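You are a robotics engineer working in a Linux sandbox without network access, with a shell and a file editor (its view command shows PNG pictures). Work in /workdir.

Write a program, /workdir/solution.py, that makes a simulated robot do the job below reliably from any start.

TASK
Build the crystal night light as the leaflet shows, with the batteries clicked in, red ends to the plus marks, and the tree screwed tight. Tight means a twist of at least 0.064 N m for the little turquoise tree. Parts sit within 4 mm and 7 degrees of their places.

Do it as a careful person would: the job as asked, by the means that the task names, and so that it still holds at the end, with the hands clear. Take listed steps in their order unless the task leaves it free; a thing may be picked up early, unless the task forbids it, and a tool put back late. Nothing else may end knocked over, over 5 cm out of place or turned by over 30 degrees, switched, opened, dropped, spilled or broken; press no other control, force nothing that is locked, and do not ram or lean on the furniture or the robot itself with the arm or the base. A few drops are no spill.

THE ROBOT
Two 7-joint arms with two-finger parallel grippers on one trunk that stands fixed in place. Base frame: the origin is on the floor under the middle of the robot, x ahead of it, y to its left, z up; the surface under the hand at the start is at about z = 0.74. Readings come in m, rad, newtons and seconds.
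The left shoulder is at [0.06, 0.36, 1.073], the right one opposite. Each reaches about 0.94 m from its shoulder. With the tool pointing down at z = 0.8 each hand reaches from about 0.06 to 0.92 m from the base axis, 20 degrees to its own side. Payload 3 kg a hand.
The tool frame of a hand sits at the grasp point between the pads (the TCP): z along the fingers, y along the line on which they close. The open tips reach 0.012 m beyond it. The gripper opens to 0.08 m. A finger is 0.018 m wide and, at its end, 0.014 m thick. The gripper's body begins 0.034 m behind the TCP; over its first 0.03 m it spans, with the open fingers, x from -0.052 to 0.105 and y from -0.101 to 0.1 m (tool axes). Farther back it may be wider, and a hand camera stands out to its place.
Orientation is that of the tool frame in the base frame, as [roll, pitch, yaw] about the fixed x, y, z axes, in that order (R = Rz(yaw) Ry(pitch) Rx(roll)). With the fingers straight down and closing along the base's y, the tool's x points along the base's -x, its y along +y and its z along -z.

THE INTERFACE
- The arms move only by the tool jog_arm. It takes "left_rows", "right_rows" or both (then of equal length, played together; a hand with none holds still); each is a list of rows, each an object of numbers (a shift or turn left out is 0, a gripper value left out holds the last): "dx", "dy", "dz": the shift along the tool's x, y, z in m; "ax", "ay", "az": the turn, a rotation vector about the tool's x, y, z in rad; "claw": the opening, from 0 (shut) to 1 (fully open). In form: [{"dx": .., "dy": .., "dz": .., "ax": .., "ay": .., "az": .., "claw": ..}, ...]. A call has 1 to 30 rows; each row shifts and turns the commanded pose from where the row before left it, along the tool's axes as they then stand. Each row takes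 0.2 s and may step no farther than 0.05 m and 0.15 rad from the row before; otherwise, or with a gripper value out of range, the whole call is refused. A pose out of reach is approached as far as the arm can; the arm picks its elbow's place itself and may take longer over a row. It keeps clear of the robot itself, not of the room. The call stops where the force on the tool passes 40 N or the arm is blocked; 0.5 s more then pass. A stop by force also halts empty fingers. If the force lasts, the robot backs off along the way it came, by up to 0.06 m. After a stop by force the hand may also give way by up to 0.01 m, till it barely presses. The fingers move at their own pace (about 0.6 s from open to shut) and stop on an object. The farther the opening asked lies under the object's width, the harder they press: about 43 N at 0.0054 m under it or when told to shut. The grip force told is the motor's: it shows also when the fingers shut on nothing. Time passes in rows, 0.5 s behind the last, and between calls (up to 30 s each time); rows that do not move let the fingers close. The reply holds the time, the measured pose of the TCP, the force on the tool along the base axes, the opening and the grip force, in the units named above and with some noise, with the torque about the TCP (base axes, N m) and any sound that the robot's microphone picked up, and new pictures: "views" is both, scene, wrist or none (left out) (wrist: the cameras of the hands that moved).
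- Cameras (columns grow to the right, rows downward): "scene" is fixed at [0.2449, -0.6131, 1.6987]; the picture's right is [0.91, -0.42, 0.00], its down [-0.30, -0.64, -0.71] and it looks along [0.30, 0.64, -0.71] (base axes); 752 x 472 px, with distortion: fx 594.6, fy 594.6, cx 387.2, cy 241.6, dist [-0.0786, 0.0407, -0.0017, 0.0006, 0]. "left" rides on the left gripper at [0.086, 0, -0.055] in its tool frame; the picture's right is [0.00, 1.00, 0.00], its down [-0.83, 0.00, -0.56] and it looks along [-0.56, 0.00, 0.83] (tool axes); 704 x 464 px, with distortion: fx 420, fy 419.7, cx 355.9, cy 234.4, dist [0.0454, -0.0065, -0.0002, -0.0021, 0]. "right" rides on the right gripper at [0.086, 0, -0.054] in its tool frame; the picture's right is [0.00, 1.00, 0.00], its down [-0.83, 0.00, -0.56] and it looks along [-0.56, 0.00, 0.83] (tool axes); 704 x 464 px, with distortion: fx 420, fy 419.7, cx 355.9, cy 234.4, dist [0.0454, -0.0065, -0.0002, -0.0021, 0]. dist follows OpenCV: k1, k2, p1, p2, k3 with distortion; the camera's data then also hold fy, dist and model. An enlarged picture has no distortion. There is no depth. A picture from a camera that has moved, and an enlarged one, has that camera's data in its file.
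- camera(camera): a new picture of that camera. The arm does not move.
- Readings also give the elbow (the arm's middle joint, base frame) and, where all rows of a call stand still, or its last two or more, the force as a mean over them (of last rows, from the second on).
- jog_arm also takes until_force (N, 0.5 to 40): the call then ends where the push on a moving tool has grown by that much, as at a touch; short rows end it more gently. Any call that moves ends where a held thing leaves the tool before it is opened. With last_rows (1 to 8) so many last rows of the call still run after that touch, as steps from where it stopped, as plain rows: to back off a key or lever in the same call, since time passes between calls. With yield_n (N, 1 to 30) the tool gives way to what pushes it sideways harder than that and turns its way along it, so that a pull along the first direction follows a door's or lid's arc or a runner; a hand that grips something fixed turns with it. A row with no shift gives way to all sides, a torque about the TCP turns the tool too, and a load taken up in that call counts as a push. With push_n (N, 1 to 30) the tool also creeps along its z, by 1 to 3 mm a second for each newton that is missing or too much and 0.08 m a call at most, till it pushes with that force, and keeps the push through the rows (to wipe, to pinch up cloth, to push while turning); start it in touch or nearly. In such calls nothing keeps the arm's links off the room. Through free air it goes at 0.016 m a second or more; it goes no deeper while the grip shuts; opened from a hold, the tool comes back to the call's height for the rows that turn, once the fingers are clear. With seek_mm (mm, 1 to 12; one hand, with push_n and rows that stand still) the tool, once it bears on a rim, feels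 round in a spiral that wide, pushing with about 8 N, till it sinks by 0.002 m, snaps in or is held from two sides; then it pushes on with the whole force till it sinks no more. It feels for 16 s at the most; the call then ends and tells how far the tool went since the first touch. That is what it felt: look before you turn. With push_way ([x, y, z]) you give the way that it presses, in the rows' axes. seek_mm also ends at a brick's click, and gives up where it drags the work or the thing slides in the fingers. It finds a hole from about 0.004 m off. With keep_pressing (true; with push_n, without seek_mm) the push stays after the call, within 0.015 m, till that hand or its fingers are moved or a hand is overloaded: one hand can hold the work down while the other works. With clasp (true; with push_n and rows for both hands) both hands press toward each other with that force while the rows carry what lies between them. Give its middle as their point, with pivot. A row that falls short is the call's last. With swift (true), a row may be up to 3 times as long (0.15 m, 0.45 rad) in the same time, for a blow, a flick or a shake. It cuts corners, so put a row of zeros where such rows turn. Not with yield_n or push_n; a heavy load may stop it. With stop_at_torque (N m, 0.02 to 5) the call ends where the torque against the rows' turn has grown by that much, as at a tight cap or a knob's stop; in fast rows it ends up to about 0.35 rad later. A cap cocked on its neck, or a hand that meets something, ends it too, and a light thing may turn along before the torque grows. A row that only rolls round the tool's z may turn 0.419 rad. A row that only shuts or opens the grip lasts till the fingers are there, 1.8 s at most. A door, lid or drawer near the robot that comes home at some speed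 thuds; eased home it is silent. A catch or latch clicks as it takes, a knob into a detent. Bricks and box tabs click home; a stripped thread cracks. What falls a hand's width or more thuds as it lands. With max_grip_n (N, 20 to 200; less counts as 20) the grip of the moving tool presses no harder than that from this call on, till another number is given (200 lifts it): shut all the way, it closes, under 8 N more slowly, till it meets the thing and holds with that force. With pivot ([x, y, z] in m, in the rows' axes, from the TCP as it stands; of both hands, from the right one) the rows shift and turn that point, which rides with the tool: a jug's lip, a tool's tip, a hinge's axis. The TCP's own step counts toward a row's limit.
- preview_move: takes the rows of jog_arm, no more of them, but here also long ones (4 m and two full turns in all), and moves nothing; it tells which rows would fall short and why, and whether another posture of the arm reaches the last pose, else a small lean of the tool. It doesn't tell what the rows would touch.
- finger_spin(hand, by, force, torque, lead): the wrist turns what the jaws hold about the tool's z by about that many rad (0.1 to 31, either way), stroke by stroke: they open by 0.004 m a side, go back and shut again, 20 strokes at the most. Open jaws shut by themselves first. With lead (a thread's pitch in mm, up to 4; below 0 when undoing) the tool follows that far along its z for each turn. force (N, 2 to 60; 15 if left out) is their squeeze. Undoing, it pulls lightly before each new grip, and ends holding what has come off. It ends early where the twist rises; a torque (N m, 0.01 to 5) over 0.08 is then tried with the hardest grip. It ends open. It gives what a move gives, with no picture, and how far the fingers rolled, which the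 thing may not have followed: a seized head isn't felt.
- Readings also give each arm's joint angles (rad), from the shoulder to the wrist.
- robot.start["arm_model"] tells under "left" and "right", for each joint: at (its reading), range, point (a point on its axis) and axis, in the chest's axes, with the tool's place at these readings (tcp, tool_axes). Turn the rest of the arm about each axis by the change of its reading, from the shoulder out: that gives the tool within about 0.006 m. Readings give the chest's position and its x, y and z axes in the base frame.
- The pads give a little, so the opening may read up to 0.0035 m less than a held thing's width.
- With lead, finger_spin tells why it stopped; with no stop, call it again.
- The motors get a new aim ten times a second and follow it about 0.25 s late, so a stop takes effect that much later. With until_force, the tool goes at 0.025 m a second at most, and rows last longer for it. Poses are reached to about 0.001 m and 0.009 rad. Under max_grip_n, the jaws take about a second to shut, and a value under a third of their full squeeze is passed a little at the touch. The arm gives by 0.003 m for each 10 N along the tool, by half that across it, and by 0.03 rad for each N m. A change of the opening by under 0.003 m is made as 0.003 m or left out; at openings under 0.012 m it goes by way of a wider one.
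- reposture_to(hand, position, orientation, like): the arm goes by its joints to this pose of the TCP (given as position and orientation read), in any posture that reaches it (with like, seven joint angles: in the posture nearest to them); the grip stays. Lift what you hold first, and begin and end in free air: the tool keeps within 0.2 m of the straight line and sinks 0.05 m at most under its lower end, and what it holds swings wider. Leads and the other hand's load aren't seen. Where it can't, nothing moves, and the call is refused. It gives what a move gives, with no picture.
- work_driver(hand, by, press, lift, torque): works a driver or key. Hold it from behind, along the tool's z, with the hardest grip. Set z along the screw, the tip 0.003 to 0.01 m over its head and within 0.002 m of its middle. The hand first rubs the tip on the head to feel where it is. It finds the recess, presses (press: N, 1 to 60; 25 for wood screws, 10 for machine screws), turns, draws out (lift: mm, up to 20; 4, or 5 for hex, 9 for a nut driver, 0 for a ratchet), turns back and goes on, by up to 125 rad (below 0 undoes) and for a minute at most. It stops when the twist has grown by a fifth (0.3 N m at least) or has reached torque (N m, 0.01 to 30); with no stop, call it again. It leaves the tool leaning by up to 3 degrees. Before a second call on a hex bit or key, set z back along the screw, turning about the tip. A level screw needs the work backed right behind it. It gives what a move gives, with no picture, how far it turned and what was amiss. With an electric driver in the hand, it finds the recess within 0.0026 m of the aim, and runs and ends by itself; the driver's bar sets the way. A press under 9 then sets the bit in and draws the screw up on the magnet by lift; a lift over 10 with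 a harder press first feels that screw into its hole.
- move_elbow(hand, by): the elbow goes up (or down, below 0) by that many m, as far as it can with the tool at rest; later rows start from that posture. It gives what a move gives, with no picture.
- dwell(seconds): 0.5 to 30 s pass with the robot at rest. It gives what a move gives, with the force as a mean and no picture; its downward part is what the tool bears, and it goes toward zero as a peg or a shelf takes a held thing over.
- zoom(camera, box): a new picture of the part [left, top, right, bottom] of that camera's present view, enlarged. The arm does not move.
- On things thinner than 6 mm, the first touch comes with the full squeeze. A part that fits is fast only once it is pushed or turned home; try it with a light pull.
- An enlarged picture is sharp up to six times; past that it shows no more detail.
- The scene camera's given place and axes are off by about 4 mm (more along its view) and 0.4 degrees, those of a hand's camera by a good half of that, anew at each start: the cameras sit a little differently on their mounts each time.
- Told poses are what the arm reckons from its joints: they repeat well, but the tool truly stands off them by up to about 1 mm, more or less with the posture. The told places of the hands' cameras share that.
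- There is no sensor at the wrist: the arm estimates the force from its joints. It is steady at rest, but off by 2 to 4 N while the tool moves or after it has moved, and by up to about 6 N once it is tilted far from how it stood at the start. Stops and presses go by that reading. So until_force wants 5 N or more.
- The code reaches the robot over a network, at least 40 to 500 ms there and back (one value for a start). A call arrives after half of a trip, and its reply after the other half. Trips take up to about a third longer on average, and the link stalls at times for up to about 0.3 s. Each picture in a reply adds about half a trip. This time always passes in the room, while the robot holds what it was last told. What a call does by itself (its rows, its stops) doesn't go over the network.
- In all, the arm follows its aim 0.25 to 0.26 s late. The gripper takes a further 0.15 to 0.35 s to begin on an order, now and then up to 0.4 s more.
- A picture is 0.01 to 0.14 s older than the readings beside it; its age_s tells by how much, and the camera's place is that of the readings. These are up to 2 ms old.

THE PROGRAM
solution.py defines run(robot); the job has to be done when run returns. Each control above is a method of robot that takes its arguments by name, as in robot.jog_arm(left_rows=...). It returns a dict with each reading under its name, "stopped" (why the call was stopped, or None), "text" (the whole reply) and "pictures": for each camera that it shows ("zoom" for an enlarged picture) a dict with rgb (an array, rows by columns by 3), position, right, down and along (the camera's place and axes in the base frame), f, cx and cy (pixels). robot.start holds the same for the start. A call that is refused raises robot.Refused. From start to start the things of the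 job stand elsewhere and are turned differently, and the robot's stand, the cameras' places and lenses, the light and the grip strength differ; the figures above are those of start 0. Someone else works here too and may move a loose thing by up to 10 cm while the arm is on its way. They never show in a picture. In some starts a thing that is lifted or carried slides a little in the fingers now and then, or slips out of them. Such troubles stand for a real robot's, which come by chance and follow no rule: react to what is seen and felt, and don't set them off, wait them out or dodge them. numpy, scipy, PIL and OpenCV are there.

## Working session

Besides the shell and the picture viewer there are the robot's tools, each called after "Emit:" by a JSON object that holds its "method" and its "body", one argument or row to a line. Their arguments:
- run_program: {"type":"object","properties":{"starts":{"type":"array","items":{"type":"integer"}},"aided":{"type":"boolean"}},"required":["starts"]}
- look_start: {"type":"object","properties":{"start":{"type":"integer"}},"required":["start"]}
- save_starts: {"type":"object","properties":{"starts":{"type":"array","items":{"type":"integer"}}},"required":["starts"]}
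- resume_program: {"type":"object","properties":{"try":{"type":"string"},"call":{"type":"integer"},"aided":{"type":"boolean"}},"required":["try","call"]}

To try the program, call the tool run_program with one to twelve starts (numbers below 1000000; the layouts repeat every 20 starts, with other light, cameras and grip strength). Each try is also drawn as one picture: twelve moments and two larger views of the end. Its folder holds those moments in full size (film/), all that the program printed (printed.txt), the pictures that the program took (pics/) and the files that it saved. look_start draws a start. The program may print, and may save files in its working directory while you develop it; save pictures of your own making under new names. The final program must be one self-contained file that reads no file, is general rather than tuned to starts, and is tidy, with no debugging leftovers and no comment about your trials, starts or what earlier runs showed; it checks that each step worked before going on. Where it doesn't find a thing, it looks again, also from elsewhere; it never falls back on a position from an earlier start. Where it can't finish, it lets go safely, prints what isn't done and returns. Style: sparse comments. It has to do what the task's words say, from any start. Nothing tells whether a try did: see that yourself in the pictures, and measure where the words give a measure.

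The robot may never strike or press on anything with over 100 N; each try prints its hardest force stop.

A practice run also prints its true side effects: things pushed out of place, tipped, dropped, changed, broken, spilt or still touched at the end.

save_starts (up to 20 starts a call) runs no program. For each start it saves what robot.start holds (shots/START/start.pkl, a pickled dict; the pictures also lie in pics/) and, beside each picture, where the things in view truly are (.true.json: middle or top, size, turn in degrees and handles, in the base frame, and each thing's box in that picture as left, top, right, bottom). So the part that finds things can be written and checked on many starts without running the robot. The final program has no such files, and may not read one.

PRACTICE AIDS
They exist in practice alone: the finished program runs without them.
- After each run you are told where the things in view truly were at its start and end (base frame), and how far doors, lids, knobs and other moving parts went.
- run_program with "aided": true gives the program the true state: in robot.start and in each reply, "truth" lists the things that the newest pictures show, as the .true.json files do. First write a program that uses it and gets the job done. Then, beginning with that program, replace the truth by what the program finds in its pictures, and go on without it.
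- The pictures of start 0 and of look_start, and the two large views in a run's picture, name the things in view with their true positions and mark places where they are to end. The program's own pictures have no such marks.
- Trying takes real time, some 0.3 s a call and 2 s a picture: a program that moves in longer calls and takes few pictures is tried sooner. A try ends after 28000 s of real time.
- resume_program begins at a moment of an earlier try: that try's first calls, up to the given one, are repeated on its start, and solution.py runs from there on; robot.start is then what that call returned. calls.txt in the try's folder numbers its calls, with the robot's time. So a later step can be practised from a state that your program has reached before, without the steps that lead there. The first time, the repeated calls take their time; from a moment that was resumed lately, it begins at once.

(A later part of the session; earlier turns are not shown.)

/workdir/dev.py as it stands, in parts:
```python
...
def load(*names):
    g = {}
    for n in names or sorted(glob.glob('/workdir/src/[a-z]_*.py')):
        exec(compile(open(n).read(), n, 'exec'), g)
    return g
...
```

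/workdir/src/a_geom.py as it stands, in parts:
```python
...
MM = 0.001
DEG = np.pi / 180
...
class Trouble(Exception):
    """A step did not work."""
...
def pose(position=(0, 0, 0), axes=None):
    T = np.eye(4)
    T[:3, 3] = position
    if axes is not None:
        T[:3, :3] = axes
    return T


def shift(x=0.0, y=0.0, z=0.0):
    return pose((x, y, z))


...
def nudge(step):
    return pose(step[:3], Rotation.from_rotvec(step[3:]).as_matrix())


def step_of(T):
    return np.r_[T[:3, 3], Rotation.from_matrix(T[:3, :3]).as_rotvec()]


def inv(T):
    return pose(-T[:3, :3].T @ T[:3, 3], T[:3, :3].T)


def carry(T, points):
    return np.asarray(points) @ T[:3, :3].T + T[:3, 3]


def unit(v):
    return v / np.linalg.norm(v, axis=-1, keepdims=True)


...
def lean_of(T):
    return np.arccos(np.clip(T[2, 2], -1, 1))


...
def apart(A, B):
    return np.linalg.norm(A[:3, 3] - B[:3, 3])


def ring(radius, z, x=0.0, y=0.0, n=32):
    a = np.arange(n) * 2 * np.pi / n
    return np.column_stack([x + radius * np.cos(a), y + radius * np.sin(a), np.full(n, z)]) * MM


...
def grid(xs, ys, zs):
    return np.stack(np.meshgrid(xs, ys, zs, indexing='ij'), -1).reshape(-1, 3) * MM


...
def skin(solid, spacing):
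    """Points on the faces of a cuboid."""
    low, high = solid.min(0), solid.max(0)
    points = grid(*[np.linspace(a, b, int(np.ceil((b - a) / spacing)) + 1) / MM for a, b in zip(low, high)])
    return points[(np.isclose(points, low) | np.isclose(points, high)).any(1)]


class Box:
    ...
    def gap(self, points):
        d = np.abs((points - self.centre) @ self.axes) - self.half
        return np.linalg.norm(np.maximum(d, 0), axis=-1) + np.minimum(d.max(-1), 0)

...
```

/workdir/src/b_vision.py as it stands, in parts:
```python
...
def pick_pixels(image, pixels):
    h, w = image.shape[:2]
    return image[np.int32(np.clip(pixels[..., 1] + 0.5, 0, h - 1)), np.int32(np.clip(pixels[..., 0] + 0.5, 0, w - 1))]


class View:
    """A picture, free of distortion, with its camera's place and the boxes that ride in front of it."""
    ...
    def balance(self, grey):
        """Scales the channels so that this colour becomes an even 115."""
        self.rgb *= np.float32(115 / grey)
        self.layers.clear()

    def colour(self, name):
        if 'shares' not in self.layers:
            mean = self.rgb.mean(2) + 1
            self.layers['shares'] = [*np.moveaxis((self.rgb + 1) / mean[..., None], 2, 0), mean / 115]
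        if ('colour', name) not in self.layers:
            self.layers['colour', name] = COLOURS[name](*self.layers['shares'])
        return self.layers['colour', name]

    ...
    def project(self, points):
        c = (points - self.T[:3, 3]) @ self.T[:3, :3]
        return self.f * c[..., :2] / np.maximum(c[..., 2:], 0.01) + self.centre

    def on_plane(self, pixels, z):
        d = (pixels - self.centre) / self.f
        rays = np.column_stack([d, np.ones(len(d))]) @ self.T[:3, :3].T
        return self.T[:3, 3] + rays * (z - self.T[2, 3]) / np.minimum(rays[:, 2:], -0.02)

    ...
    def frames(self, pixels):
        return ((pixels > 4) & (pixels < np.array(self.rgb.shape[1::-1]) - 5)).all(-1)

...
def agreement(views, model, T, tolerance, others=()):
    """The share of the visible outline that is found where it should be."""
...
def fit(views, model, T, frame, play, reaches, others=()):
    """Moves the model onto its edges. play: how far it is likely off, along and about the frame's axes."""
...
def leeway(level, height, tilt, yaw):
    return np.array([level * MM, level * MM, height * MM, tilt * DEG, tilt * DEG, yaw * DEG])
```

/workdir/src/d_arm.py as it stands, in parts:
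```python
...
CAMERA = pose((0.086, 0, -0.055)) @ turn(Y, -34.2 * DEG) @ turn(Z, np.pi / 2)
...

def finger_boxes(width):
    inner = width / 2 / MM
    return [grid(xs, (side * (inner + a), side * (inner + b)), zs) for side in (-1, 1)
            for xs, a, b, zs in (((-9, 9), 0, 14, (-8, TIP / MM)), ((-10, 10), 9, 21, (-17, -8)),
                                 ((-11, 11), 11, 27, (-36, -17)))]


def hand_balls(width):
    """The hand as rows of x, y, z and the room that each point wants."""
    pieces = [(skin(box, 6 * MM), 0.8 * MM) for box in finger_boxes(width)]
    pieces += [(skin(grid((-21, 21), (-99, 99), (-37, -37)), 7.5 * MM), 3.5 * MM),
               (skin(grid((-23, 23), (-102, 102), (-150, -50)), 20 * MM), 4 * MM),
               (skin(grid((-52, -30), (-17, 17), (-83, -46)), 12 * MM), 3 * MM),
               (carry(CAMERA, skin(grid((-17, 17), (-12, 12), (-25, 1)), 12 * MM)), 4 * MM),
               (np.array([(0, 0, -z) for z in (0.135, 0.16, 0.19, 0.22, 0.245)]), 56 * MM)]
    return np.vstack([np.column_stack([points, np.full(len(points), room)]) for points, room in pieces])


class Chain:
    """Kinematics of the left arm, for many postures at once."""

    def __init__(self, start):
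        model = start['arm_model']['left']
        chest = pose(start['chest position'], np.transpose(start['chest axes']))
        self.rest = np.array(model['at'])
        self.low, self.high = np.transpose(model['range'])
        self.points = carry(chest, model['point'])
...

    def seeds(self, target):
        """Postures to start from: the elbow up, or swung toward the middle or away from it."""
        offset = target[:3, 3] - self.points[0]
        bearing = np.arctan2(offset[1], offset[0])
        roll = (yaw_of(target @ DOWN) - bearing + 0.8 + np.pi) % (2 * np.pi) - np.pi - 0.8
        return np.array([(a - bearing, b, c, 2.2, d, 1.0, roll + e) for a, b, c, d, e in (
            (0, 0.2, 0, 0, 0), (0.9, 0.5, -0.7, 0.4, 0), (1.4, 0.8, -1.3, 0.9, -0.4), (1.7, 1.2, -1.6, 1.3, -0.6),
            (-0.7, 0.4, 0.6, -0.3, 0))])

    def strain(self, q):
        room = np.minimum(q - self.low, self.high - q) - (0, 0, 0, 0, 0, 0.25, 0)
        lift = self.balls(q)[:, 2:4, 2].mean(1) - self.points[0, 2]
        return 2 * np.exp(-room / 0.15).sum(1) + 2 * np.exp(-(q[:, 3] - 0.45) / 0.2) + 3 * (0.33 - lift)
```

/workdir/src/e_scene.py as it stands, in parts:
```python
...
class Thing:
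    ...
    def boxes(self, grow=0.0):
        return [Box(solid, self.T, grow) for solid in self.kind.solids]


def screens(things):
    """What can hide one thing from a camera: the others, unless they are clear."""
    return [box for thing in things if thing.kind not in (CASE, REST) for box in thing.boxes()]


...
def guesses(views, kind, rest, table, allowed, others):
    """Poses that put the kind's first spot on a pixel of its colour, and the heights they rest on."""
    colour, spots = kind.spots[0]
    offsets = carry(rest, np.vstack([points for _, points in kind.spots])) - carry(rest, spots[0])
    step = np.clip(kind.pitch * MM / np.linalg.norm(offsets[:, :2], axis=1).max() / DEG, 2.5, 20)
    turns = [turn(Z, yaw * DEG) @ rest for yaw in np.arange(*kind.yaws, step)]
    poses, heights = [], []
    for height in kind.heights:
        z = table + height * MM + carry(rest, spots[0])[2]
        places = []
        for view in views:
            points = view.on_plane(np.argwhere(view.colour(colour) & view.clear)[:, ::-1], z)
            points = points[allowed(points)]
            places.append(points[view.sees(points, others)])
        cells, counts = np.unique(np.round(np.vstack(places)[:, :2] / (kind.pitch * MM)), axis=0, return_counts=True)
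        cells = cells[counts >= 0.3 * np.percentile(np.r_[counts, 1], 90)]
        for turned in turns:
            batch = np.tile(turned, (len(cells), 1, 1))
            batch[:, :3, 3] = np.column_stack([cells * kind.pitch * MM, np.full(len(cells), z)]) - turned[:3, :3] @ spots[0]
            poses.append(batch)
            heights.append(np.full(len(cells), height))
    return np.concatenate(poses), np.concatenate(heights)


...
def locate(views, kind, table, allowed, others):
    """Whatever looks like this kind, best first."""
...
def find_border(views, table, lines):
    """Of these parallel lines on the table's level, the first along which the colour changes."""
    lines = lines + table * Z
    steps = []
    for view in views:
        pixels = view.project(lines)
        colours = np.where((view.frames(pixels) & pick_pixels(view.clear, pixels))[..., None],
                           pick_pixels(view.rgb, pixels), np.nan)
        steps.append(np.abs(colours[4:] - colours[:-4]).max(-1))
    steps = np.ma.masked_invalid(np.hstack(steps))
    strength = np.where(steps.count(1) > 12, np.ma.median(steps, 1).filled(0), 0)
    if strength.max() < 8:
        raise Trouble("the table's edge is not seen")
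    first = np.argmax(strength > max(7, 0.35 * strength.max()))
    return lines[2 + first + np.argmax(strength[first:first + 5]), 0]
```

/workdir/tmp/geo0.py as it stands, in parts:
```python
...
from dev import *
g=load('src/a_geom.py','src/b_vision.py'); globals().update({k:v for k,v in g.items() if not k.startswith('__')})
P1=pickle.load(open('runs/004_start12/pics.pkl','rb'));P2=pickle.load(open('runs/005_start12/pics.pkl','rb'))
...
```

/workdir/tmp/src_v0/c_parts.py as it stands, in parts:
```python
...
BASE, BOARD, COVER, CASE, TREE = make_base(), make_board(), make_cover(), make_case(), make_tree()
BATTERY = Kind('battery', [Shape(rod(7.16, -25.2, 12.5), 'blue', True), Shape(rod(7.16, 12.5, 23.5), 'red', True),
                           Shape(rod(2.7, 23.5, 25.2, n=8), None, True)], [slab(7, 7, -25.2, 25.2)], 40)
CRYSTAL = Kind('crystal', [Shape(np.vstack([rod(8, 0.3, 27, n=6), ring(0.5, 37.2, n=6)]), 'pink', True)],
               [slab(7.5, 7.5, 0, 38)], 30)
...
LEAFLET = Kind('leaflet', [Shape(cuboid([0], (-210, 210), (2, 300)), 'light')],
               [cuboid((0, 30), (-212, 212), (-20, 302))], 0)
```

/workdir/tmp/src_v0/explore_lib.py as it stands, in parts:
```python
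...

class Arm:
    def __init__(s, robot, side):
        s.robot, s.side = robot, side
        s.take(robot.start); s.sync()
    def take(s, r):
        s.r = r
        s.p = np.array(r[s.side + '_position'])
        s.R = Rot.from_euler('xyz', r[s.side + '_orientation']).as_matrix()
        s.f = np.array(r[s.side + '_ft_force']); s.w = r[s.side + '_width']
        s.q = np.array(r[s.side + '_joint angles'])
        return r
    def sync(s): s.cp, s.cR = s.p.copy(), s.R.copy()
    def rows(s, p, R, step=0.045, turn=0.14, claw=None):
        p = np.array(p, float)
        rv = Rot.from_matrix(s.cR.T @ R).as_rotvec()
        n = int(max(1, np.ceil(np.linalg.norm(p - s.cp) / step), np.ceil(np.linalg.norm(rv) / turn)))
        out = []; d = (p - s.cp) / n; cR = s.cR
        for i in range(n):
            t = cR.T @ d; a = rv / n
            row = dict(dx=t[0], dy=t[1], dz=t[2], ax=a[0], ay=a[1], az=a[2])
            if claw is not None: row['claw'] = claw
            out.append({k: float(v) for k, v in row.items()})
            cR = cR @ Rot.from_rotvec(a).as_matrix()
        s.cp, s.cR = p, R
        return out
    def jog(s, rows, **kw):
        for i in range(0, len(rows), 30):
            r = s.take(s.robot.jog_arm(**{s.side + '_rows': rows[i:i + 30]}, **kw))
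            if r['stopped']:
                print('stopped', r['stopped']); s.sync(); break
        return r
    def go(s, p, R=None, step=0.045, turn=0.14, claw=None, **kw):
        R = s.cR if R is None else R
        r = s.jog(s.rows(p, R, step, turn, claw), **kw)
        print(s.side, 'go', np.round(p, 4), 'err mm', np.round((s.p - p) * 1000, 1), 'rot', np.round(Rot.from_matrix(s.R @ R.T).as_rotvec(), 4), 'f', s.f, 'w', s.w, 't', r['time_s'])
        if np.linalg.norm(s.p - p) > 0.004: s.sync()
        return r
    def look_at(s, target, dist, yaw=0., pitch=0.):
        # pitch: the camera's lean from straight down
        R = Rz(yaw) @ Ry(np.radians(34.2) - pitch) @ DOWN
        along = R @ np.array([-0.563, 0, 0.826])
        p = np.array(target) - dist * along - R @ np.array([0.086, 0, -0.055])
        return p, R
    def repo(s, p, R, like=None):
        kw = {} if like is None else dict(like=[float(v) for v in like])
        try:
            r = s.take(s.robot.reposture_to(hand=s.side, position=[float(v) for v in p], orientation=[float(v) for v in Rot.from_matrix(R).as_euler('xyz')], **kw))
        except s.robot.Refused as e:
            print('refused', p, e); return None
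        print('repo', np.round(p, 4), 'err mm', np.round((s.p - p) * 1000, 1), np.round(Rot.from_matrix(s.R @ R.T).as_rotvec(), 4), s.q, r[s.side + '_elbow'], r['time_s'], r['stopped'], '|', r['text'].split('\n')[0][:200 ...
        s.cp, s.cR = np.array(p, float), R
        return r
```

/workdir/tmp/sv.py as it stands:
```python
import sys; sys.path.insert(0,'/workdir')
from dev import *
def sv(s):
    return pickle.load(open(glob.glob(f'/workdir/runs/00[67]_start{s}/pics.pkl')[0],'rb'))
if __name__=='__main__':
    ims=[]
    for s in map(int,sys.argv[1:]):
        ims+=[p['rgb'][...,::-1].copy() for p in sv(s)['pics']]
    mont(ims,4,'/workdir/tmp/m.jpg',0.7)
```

```bash
cd /workdir; python - <<'E'
s=open('src/d_arm.py').read()
i=s.index('def hand_balls'); j=s.index('class Chain')
s=s[:i]+'''def make_hand():
    """The shut hand as points, the room that each wants, and the side to which each moves on opening."""
    pieces = [(skin(solid, 6 * MM), 0.3, np.sign(solid[0, 1] + solid[-1, 1])) for solid in finger_solids(0)]
    pieces += [(skin(grid((-21, 21), (-99, 99), (-37, -37)), 9 * MM), 3.5, 0),
               (skin(grid((-23, 23), (-102, 102), (-150, -50)), 25 * MM), 4, 0),
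               (skin(grid((-52, -30), (-17, 17), (-83, -46)), 12 * MM), 3, 0),
               (carry(CAMERA, skin(grid((-17, 17), (-12, 12), (-25, 1)), 12 * MM)), 4, 0),
               (grid([0], [0], range(-245, -130, 27)), 56, 0)]
    table = np.vstack([np.column_stack([p, np.full(len(p), room * MM), np.full(len(p), side)]) for p, room, side in pieces])
    return table[:, :3], table[:, 3], table[:, 4]


HAND, HAND_ROOM, HAND_SIDE = make_hand()


def hand_points(tools, widths):
    local = HAND + np.reshape(widths, (-1, 1, 1)) / 2 * HAND_SIDE[:, None] * Y
    return local @ tools[:, :3, :3].swapaxes(1, 2) + tools[:, None, :3, 3]


def backed(tools, distance):
    """Tool poses drawn back, half way between straight up and along the fingers."""
    tools = np.array(tools)
    tools[..., :3, 3] += distance * unit(Z - tools[..., :3, 2])
    return tools


'''+s[j:]
s=s.replace('finger_boxes','finger_solids')
i=s.index('    def seeds'); j=s.index('    def strain')
s=s[:i]+'''    def seeds(self, targets):
        """For each target, postures to start from: the elbow up or swung aside, the wrist either way round."""
        offset = targets[:, :3, 3] - self.points[0]
        bearing = np.arctan2(offset[:, 1], offset[:, 0])
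        yaw = np.arctan2(-targets[:, 0, 1], targets[:, 1, 1])
        q = np.tile([(0, 0.3, 0, 2.0, 0, 1.0, 0), (0.9, 0.5, -0.7, 2.2, 0.4, 1.0, 0), (-0.7, 0.4, 0.6, 2.2, -0.3, 1.0, 0),
                     (1.4, 0.8, -1.3, 2.2, 0.9, 1.0, -0.4), (0.6, 0.3, -0.4, 2.8, 1.3, 0.2, -1.2),
                     (0.6, 0.3, -0.4, 2.8, 2.3, 0.2, -2.1), (-0.6, 0.3, 0.4, 2.8, -1.3, 0.2, 1.2),
                     (-0.6, 0.3, 0.4, 2.8, -2.3, 0.2, 2.1)], (len(targets), 1, 1))
        q[..., 0] -= bearing[:, None]
        q[..., 6] = (q[..., 6] + (yaw - bearing)[:, None] + 0.8 + np.pi) % (2 * np.pi) - np.pi - 0.8
        return np.clip(q, self.low + 0.1, self.high - 0.1)

'''+s[j:]
s+='''

class Arm:
    """The left arm, its gripper and its camera."""

    def __init__(self, robot):
        self.robot = robot
        self.chain = Chain(robot.start)
        self.mount = np.eye(4)
        self.grey = np.full(3, 115.0)
        self.note(robot.start)

    def note(self, reply):
        self.T = pose(reply['left_position'], Rotation.from_euler('xyz', reply['left_orientation']).as_matrix())
        self.q = np.array(reply['left_joint angles'])
        self.width = reply['left_width']
        self.force = np.array(reply['left_ft_force'])
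        self.stopped = reply.get('stopped')
        self.text = reply.get('text', '')
        return reply

    def jog(self, rows, **options):
        return self.note(self.robot.jog_arm(left_rows=rows, **options))

    def glide(self, goal, stride=15 * MM, **options):
        """A straight move in rows of about this stride. Tells whether it went all the way."""
        step = step_of(inv(self.T) @ goal)
        n = int(np.clip(np.ceil(max(np.linalg.norm(step[:3]) / stride, np.linalg.norm(step[3:]) / 0.09)), 1, 30))
        stations = [nudge(step * k / n) for k in range(n + 1)]
        self.jog([dict(zip(('dx', 'dy', 'dz', 'ax', 'ay', 'az'), step_of(inv(a) @ b).tolist()))
                  for a, b in zip(stations, stations[1:])], **options)
        return not self.stopped

    def reach(self, goal, tolerance=0.3 * MM, **options):
        for _ in range(4):
            if apart(self.T, goal) < tolerance and angle_between(self.T, goal) < 10 * tolerance:
                return
            if not self.glide(goal, **options):
                raise Trouble(f'the hand was stopped: {self.stopped}')
        if apart(self.T, goal) > 1.5 * MM + tolerance:
            raise Trouble('the arm fell short')

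    def swing(self, q):
        T = self.chain.tools(q[None])[0]
        self.note(self.robot.reposture_to(hand='left', position=T[:3, 3].tolist(), like=q.tolist(),
                                          orientation=Rotation.from_matrix(T[:3, :3]).as_euler('xyz').tolist()))
        if self.stopped:
            raise Trouble(f'the arm was stopped: {self.stopped}')

    def open(self, width):
        self.jog([{'claw': float(np.clip(width / 0.08, 0, 1))}, {}])

    def shut(self, squeeze):
        self.jog([{'claw': 0.0}, {}, {}], max_grip_n=squeeze)

    def look(self):
        picture = self.jog([{}], views='wrist')['pictures']['left']
        view = View(picture, self.mount, [Box(solid, self.T, 2 * MM) for solid in finger_solids(self.width)])
        view.balance(self.grey)
        return view
'''
open('src/d_arm.py','w').write(s)
s=open('src/a_geom.py').read()
s=s.replace('''def ring(''','''def angle_between(A, B):
    return np.linalg.norm(step_of(inv(A) @ B)[3:])


def ring(''')
open('src/a_geom.py','w').write(s)

s=open('src/e_scene.py').read()
s=s.replace('''if thing.kind not in (CASE, REST) for''','''if thing.kind not in (CASE, REST, STAND) for''')
s=s.replace('''        places = []
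        for view in views:
            points = view.on_plane(np.argwhere(view.colour(colour) & view.clear)[:, ::-1], z)
            points = points[allowed(points)]
''','''        places = []
        for view in views:
            points = view.on_plane(np.argwhere(view.colour(colour) & view.clear)[:, ::-1], z)
            points = points[allowed(points, height * MM)]
''')
s=s.replace('''np.ma.median(steps, 1).filled(0), 0)''','''np.ma.median(steps, 1).filled(0), 0)''')
i=s.index('    steps = np.ma.masked_invalid')
s=s[:i]+'''    rows = [row[np.isfinite(row)] for row in np.hstack(steps)]
    strength = np.array([np.percentile(row, 33) if len(row) > 12 else 0 for row in rows])
    if strength.max() < 6:
        return None
    first = np.argmax(strength > max(5, 0.4 * strength.max()))
    return lines[2 + first + np.argmax(strength[first:first + 5]), 0]


class Scene:
    """The table and what is on it."""

    def __init__(self):
        self.table = 0.74
        self.front = self.left = None
        self.fixed = []
        self.loose = []
        self.carrier = None
        self.fitted = []

    @property
    def things(self):
        return self.fixed + self.loose + ([self.carrier] if self.carrier else []) + self.fitted

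    def of(self, kind):
        return [thing for thing in self.loose if thing.kind is kind]

    def screens(self, without=None):
        return screens([thing for thing in self.things if thing is not without])

    def obstacles(self, without=None):
        wall = Box(grid((-500, 1500), (10, 300), (0, 2000)), shift(y=self.left))
        trunk = [Box(solid, np.eye(4)) for solid in (grid((-200, 100), (-100, 100), (0, 1000)),
                                                     grid((-200, 135), (-450, 450), (740, 1000)))]
        return [wall, *trunk] + [box for thing in self.things if thing is not without for box in thing.boxes()]

    def clearance(self, points, room, boxes):
        """For each set of points, the least spare room from the table and the boxes."""
        spare = (points[..., 2] - self.table - room).min(-1)
        low, high = points.min(1), points.max(1)
        for box in boxes:
            gaps = np.maximum(box.corners.min(0) - high, low - box.corners.max(0)).max(1)
            near = np.flatnonzero(gaps - np.max(room) < np.minimum(spare, 0.03))
            spare[near] = np.minimum(spare[near], (box.gap(points[near]) - room).min(-1))
        return spare

    def allowed(self, points, height):
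        """Whether these points are over the table, with something to rest on at that height."""
        x, y = points[:, 0] - self.front, self.left - points[:, 1]
        inside = (x > -0.01) & (x < 0.6) & (y > -0.01) & (y < 1.1)
        if height:
            below = points * (1, 1, 0) + (self.table + height) * Z
            tops = [box for thing in self.things for box in thing.boxes()
                    if thing.kind not in (LEAFLET, CASE) and box.corners[:, 2].max() > self.table + height - 7 * MM]
            inside &= np.any([box.gap(below) < 15 * MM for box in tops], 0)
        return inside

    def find_borders(self, views):
        front = find_border(views, self.table, grid(range(520, 100, -1), range(-100, 450, 10), [0]).reshape(420, -1, 3))
        left = find_border(views, self.table,
                           grid(range(300, 800, 10), range(400, 800), [0]).reshape(50, -1, 3).swapaxes(0, 1))
        if front is None or left is None:
            raise Trouble("the table's edges are not seen")
        self.front, self.left = front[0], left[1]

    def search(self, views, kind, count, least=0.25):
        """Up to so many things of this kind that take no other thing's place."""
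        found = []
        for thing in locate(views, kind, self.table, self.allowed, self.screens()) if count else []:
            core = thing.middle + 0.6 * (carry(thing.T, kind.skin) - thing.middle)
            rivals = [other for other in self.things + found if other.kind is kind]
            if thing.merit > least and len(found) < count and \\
                    not any(box.gap(core).min() < 0 for other in rivals for box in other.boxes()):
                found.append(thing)
        return found
'''
open('src/e_scene.py','w').write(s)
E
cat > tmp/det.py <<'E'
import sys; sys.path.insert(0,'/workdir'); sys.path.insert(0,'/workdir/tmp')
from sv import *
import time
g=load(*sorted(glob.glob('/workdir/src/[a-e]_*.py'))); globals().update(g)
NAMES={'base':'weighted lamp base','battery':'blue battery','board':'green lamp board','cover':'lamp cover','crystal':'rose quartz crystal','tree':'little turquoise tree','case':'clear case','block':'crystal block','rest':'battery rest','leaflet':'leaflet','stand':'stand shelf'}
def views_of(d):
    vs=[]
    for p in d['pics']:
        v=View(p,np.eye(4),[]); tool=v.told@inv(CAMERA)
        v=View(p,np.eye(4),[Box(b,tool,2*MM) for b in finger_solids(0.08)])
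        px=v.project(grid(range(380,660,8),range(-50,480,8),[740])); px=px[v.frames(px)&pick_pixels(v.clear,px)]
        v.balance(np.median(pick_pixels(v.rgb,px),0)); vs.append(v)
    return vs
if __name__=='__main__':
  for s in map(int,sys.argv[1:]):
    d=sv(s); vs=views_of(d); t0=time.time()
    sc=Scene(); sc.find_borders(vs); out=[]
    for kind in (LEAFLET,STAND,BASE,COVER,CASE,BLOCK,REST,BOARD,TREE,BATTERY,CRYSTAL):
        keep=sc.search(vs,kind,kind.count+1,0.05)
        tr=[t for t in d['truth'] if t['name']==NAMES[kind.name]]
        o=[]
        for t in keep:
            e=min([np.linalg.norm(t.middle-x['centre']) for x in tr]+[9])
            o.append(f'{t.merit:.2f}/{e*1000:.0f}')
        sc.loose+=[t for t in keep[:kind.count] if t.merit>.25]
        out.append(kind.name[:3]+' '+' '.join(o))
    print(s,'%.3f %.3f'%(sc.front,sc.left),'|'.join(out[7:]),'%.0fs'%(time.time()-t0),flush=True)
    pickle.dump((sc.front,sc.left,[(t.kind.name,t.T) for t in sc.loose]),open(f'/workdir/tmp/things{s}.pkl','wb'))
E
(python tmp/det.py 0 1 2 3 4 5 6 7 8 9 > tmp/o1.txt 2>&1 & python tmp/det.py 10 11 12 13 14 15 16 17 18 19 > tmp/o2.txt 2>&1; wait); cat tmp/o1.txt tmp/o2.txt
cat > tmp/lf.py <<'E'
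from det import *
for s in (0,2,9,13,14,7):
    d=sv(s); vs=views_of(d)
    T=[t for n,t in pickle.load(open(f'/workdir/tmp/things{s}.pkl','rb'))[2] if n=='leaflet'][0]
    T2=fit(vs,LEAFLET.shapes,T,T,leeway(5,0.1,0,3)+[0,0,0,0,.1,0],(10,6,3,2,1.5))
    tr=[t for t in d['truth'] if t['name']=='leaflet']
    print(s,lean_of(T2)/DEG,agreement(vs,LEAFLET.shapes,T2,1.5*MM),T2[:3,3]*1000,[(t['centre'],t['yaw']) for t in tr][:1])
E
cd tmp; python lf.py
```

```text
0 0.370 0.585 boa 0.78/1|tre 0.63/0|bat 0.86/1 0.76/1 0.57/2|cry 0.74/2 0.71/1 0.63/1 0.45/3 4s
1 0.226 0.585 boa 0.50/3|tre 0.50/4|bat 0.75/4 0.57/3 0.37/6|cry 0.47/3 0.45/5 0.45/5 0.34/4 5s
2 0.221 0.634 boa 0.77/2|tre 0.70/3|bat 0.85/2 0.84/2 0.75/2|cry 0.77/2 0.69/2 0.69/1 0.66/3 5s
3 0.268 0.537 boa 0.77/2|tre 0.40/3|bat 0.75/2 0.67/2 0.63/2|cry 0.62/3 0.61/3 0.58/1 0.45/3 4s
4 0.267 0.534 boa 0.72/2|tre 0.41/2|bat 0.86/3 0.81/4 0.70/3|cry 0.67/4 0.53/4 0.50/4 0.50/4 0.08/55 4s
5 0.272 0.533 boa 0.74/3|tre 0.40/1|bat 0.80/1 0.59/1 0.54/1|cry 0.74/1 0.60/1 0.59/1 0.57/1 4s
6 0.222 0.532 boa 0.66/4|tre 0.54/4|bat 0.77/6 0.67/3 0.66/5 0.23/27|cry 0.74/6 0.66/5 0.58/5 0.23/15 4s
7 0.221 0.633 boa 0.62/1|tre 0.55/3|bat 0.78/1 0.72/3 0.68/2|cry 0.71/3 0.68/3 0.56/3 0.47/2 4s
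8 0.370 0.580 boa 0.39/5|tre 0.32/1|bat 0.51/2 0.43/2 0.40/2|cry 0.53/1 0.53/2 0.44/5 0.40/3 4s
9 0.370 0.586 boa 0.74/1|tre 0.55/1 0.06/386|bat 0.85/1 0.75/1 0.70/1|cry 0.83/1 0.58/1 0.56/1 0.55/1 5s
10 0.323 0.533 boa 0.56/2|tre 0.49/4|bat 0.71/3 0.69/2 0.52/2|cry 0.64/1 0.59/3 0.58/2 0.39/2 4s
11 0.270 0.537 boa 0.66/2|tre 0.46/2|bat 0.82/1 0.70/1 0.70/1|cry 0.68/2 0.59/1 0.50/3 0.48/2 0.09/50 4s
12 0.371 0.537 boa 0.71/2|tre 0.33/3|bat 0.74/1 0.71/1 0.35/5|cry 0.67/1 0.63/1 0.62/1 0.53/2 4s
13 0.370 0.533 boa 0.66/3|tre 0.12/4|bat 0.89/3 0.85/4 0.73/3|cry 0.79/3 0.74/4 0.67/3 0.49/4 4s
14 0.320 0.535 boa 0.60/2|tre 0.13/4|bat 0.80/5 0.70/0 0.32/1|cry 0.74/1 0.72/1 0.67/1 0.50/0 4s
15 0.274 0.529 boa 0.43/6|tre 0.29/5|bat 0.43/3 0.36/4 0.26/1|cry 0.48/2 0.45/1 0.44/2 0.41/4 4s
16 0.223 0.538 boa 0.77/3|tre 0.12/10|bat 0.73/2 0.56/1 0.47/3 0.25/26|cry 0.77/2 0.67/3 0.67/4 0.66/2 4s
17 0.215 0.633 boa 0.73/5|tre 0.53/4|bat 0.79/6 0.74/5 0.68/7|cry 0.79/7 0.77/5 0.76/6 0.22/8 5s
18 0.221 0.585 boa 0.66/1|tre 0.32/4|bat 0.58/2 0.55/2 0.51/2|cry 0.74/1 0.58/3 0.57/3 0.34/3 5s
19 0.369 0.539 boa 0.77/3|tre 0.10/3 0.06/134|bat 0.86/3 0.81/3 0.73/3 0.08/24|cry 0.79/3 0.76/3 0.70/2 0.53/2 5s
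0 21.979337776149336 0.8418079096045198 [769.96 157.99 740.  ] [([0.866, 0.158, 0.873], -91.0)]
2 20.59497100385161 0.6920152091254753 [590.99 139.66 740.14] [([0.687, 0.149, 0.873], -85.0)]
9 22.593308974669114 0.8757396449704142 [783.78 178.19 740.05] [([0.878, 0.168, 0.873], -96.0)]
13 20.99772002206888 0.9402985074626866 [782.96 107.69 739.63] [([0.877, 0.095, 0.873], -100.0)]
14 21.074407674431544 0.916083916083916 [727.83  93.91 739.49] [([0.822, 0.076, 0.873], -100.0)]
7 29.35002050283197 0.9658536585365853 [644.79 191.93 740.14] [([0.742, 0.181, 0.873], -97.0)]
```

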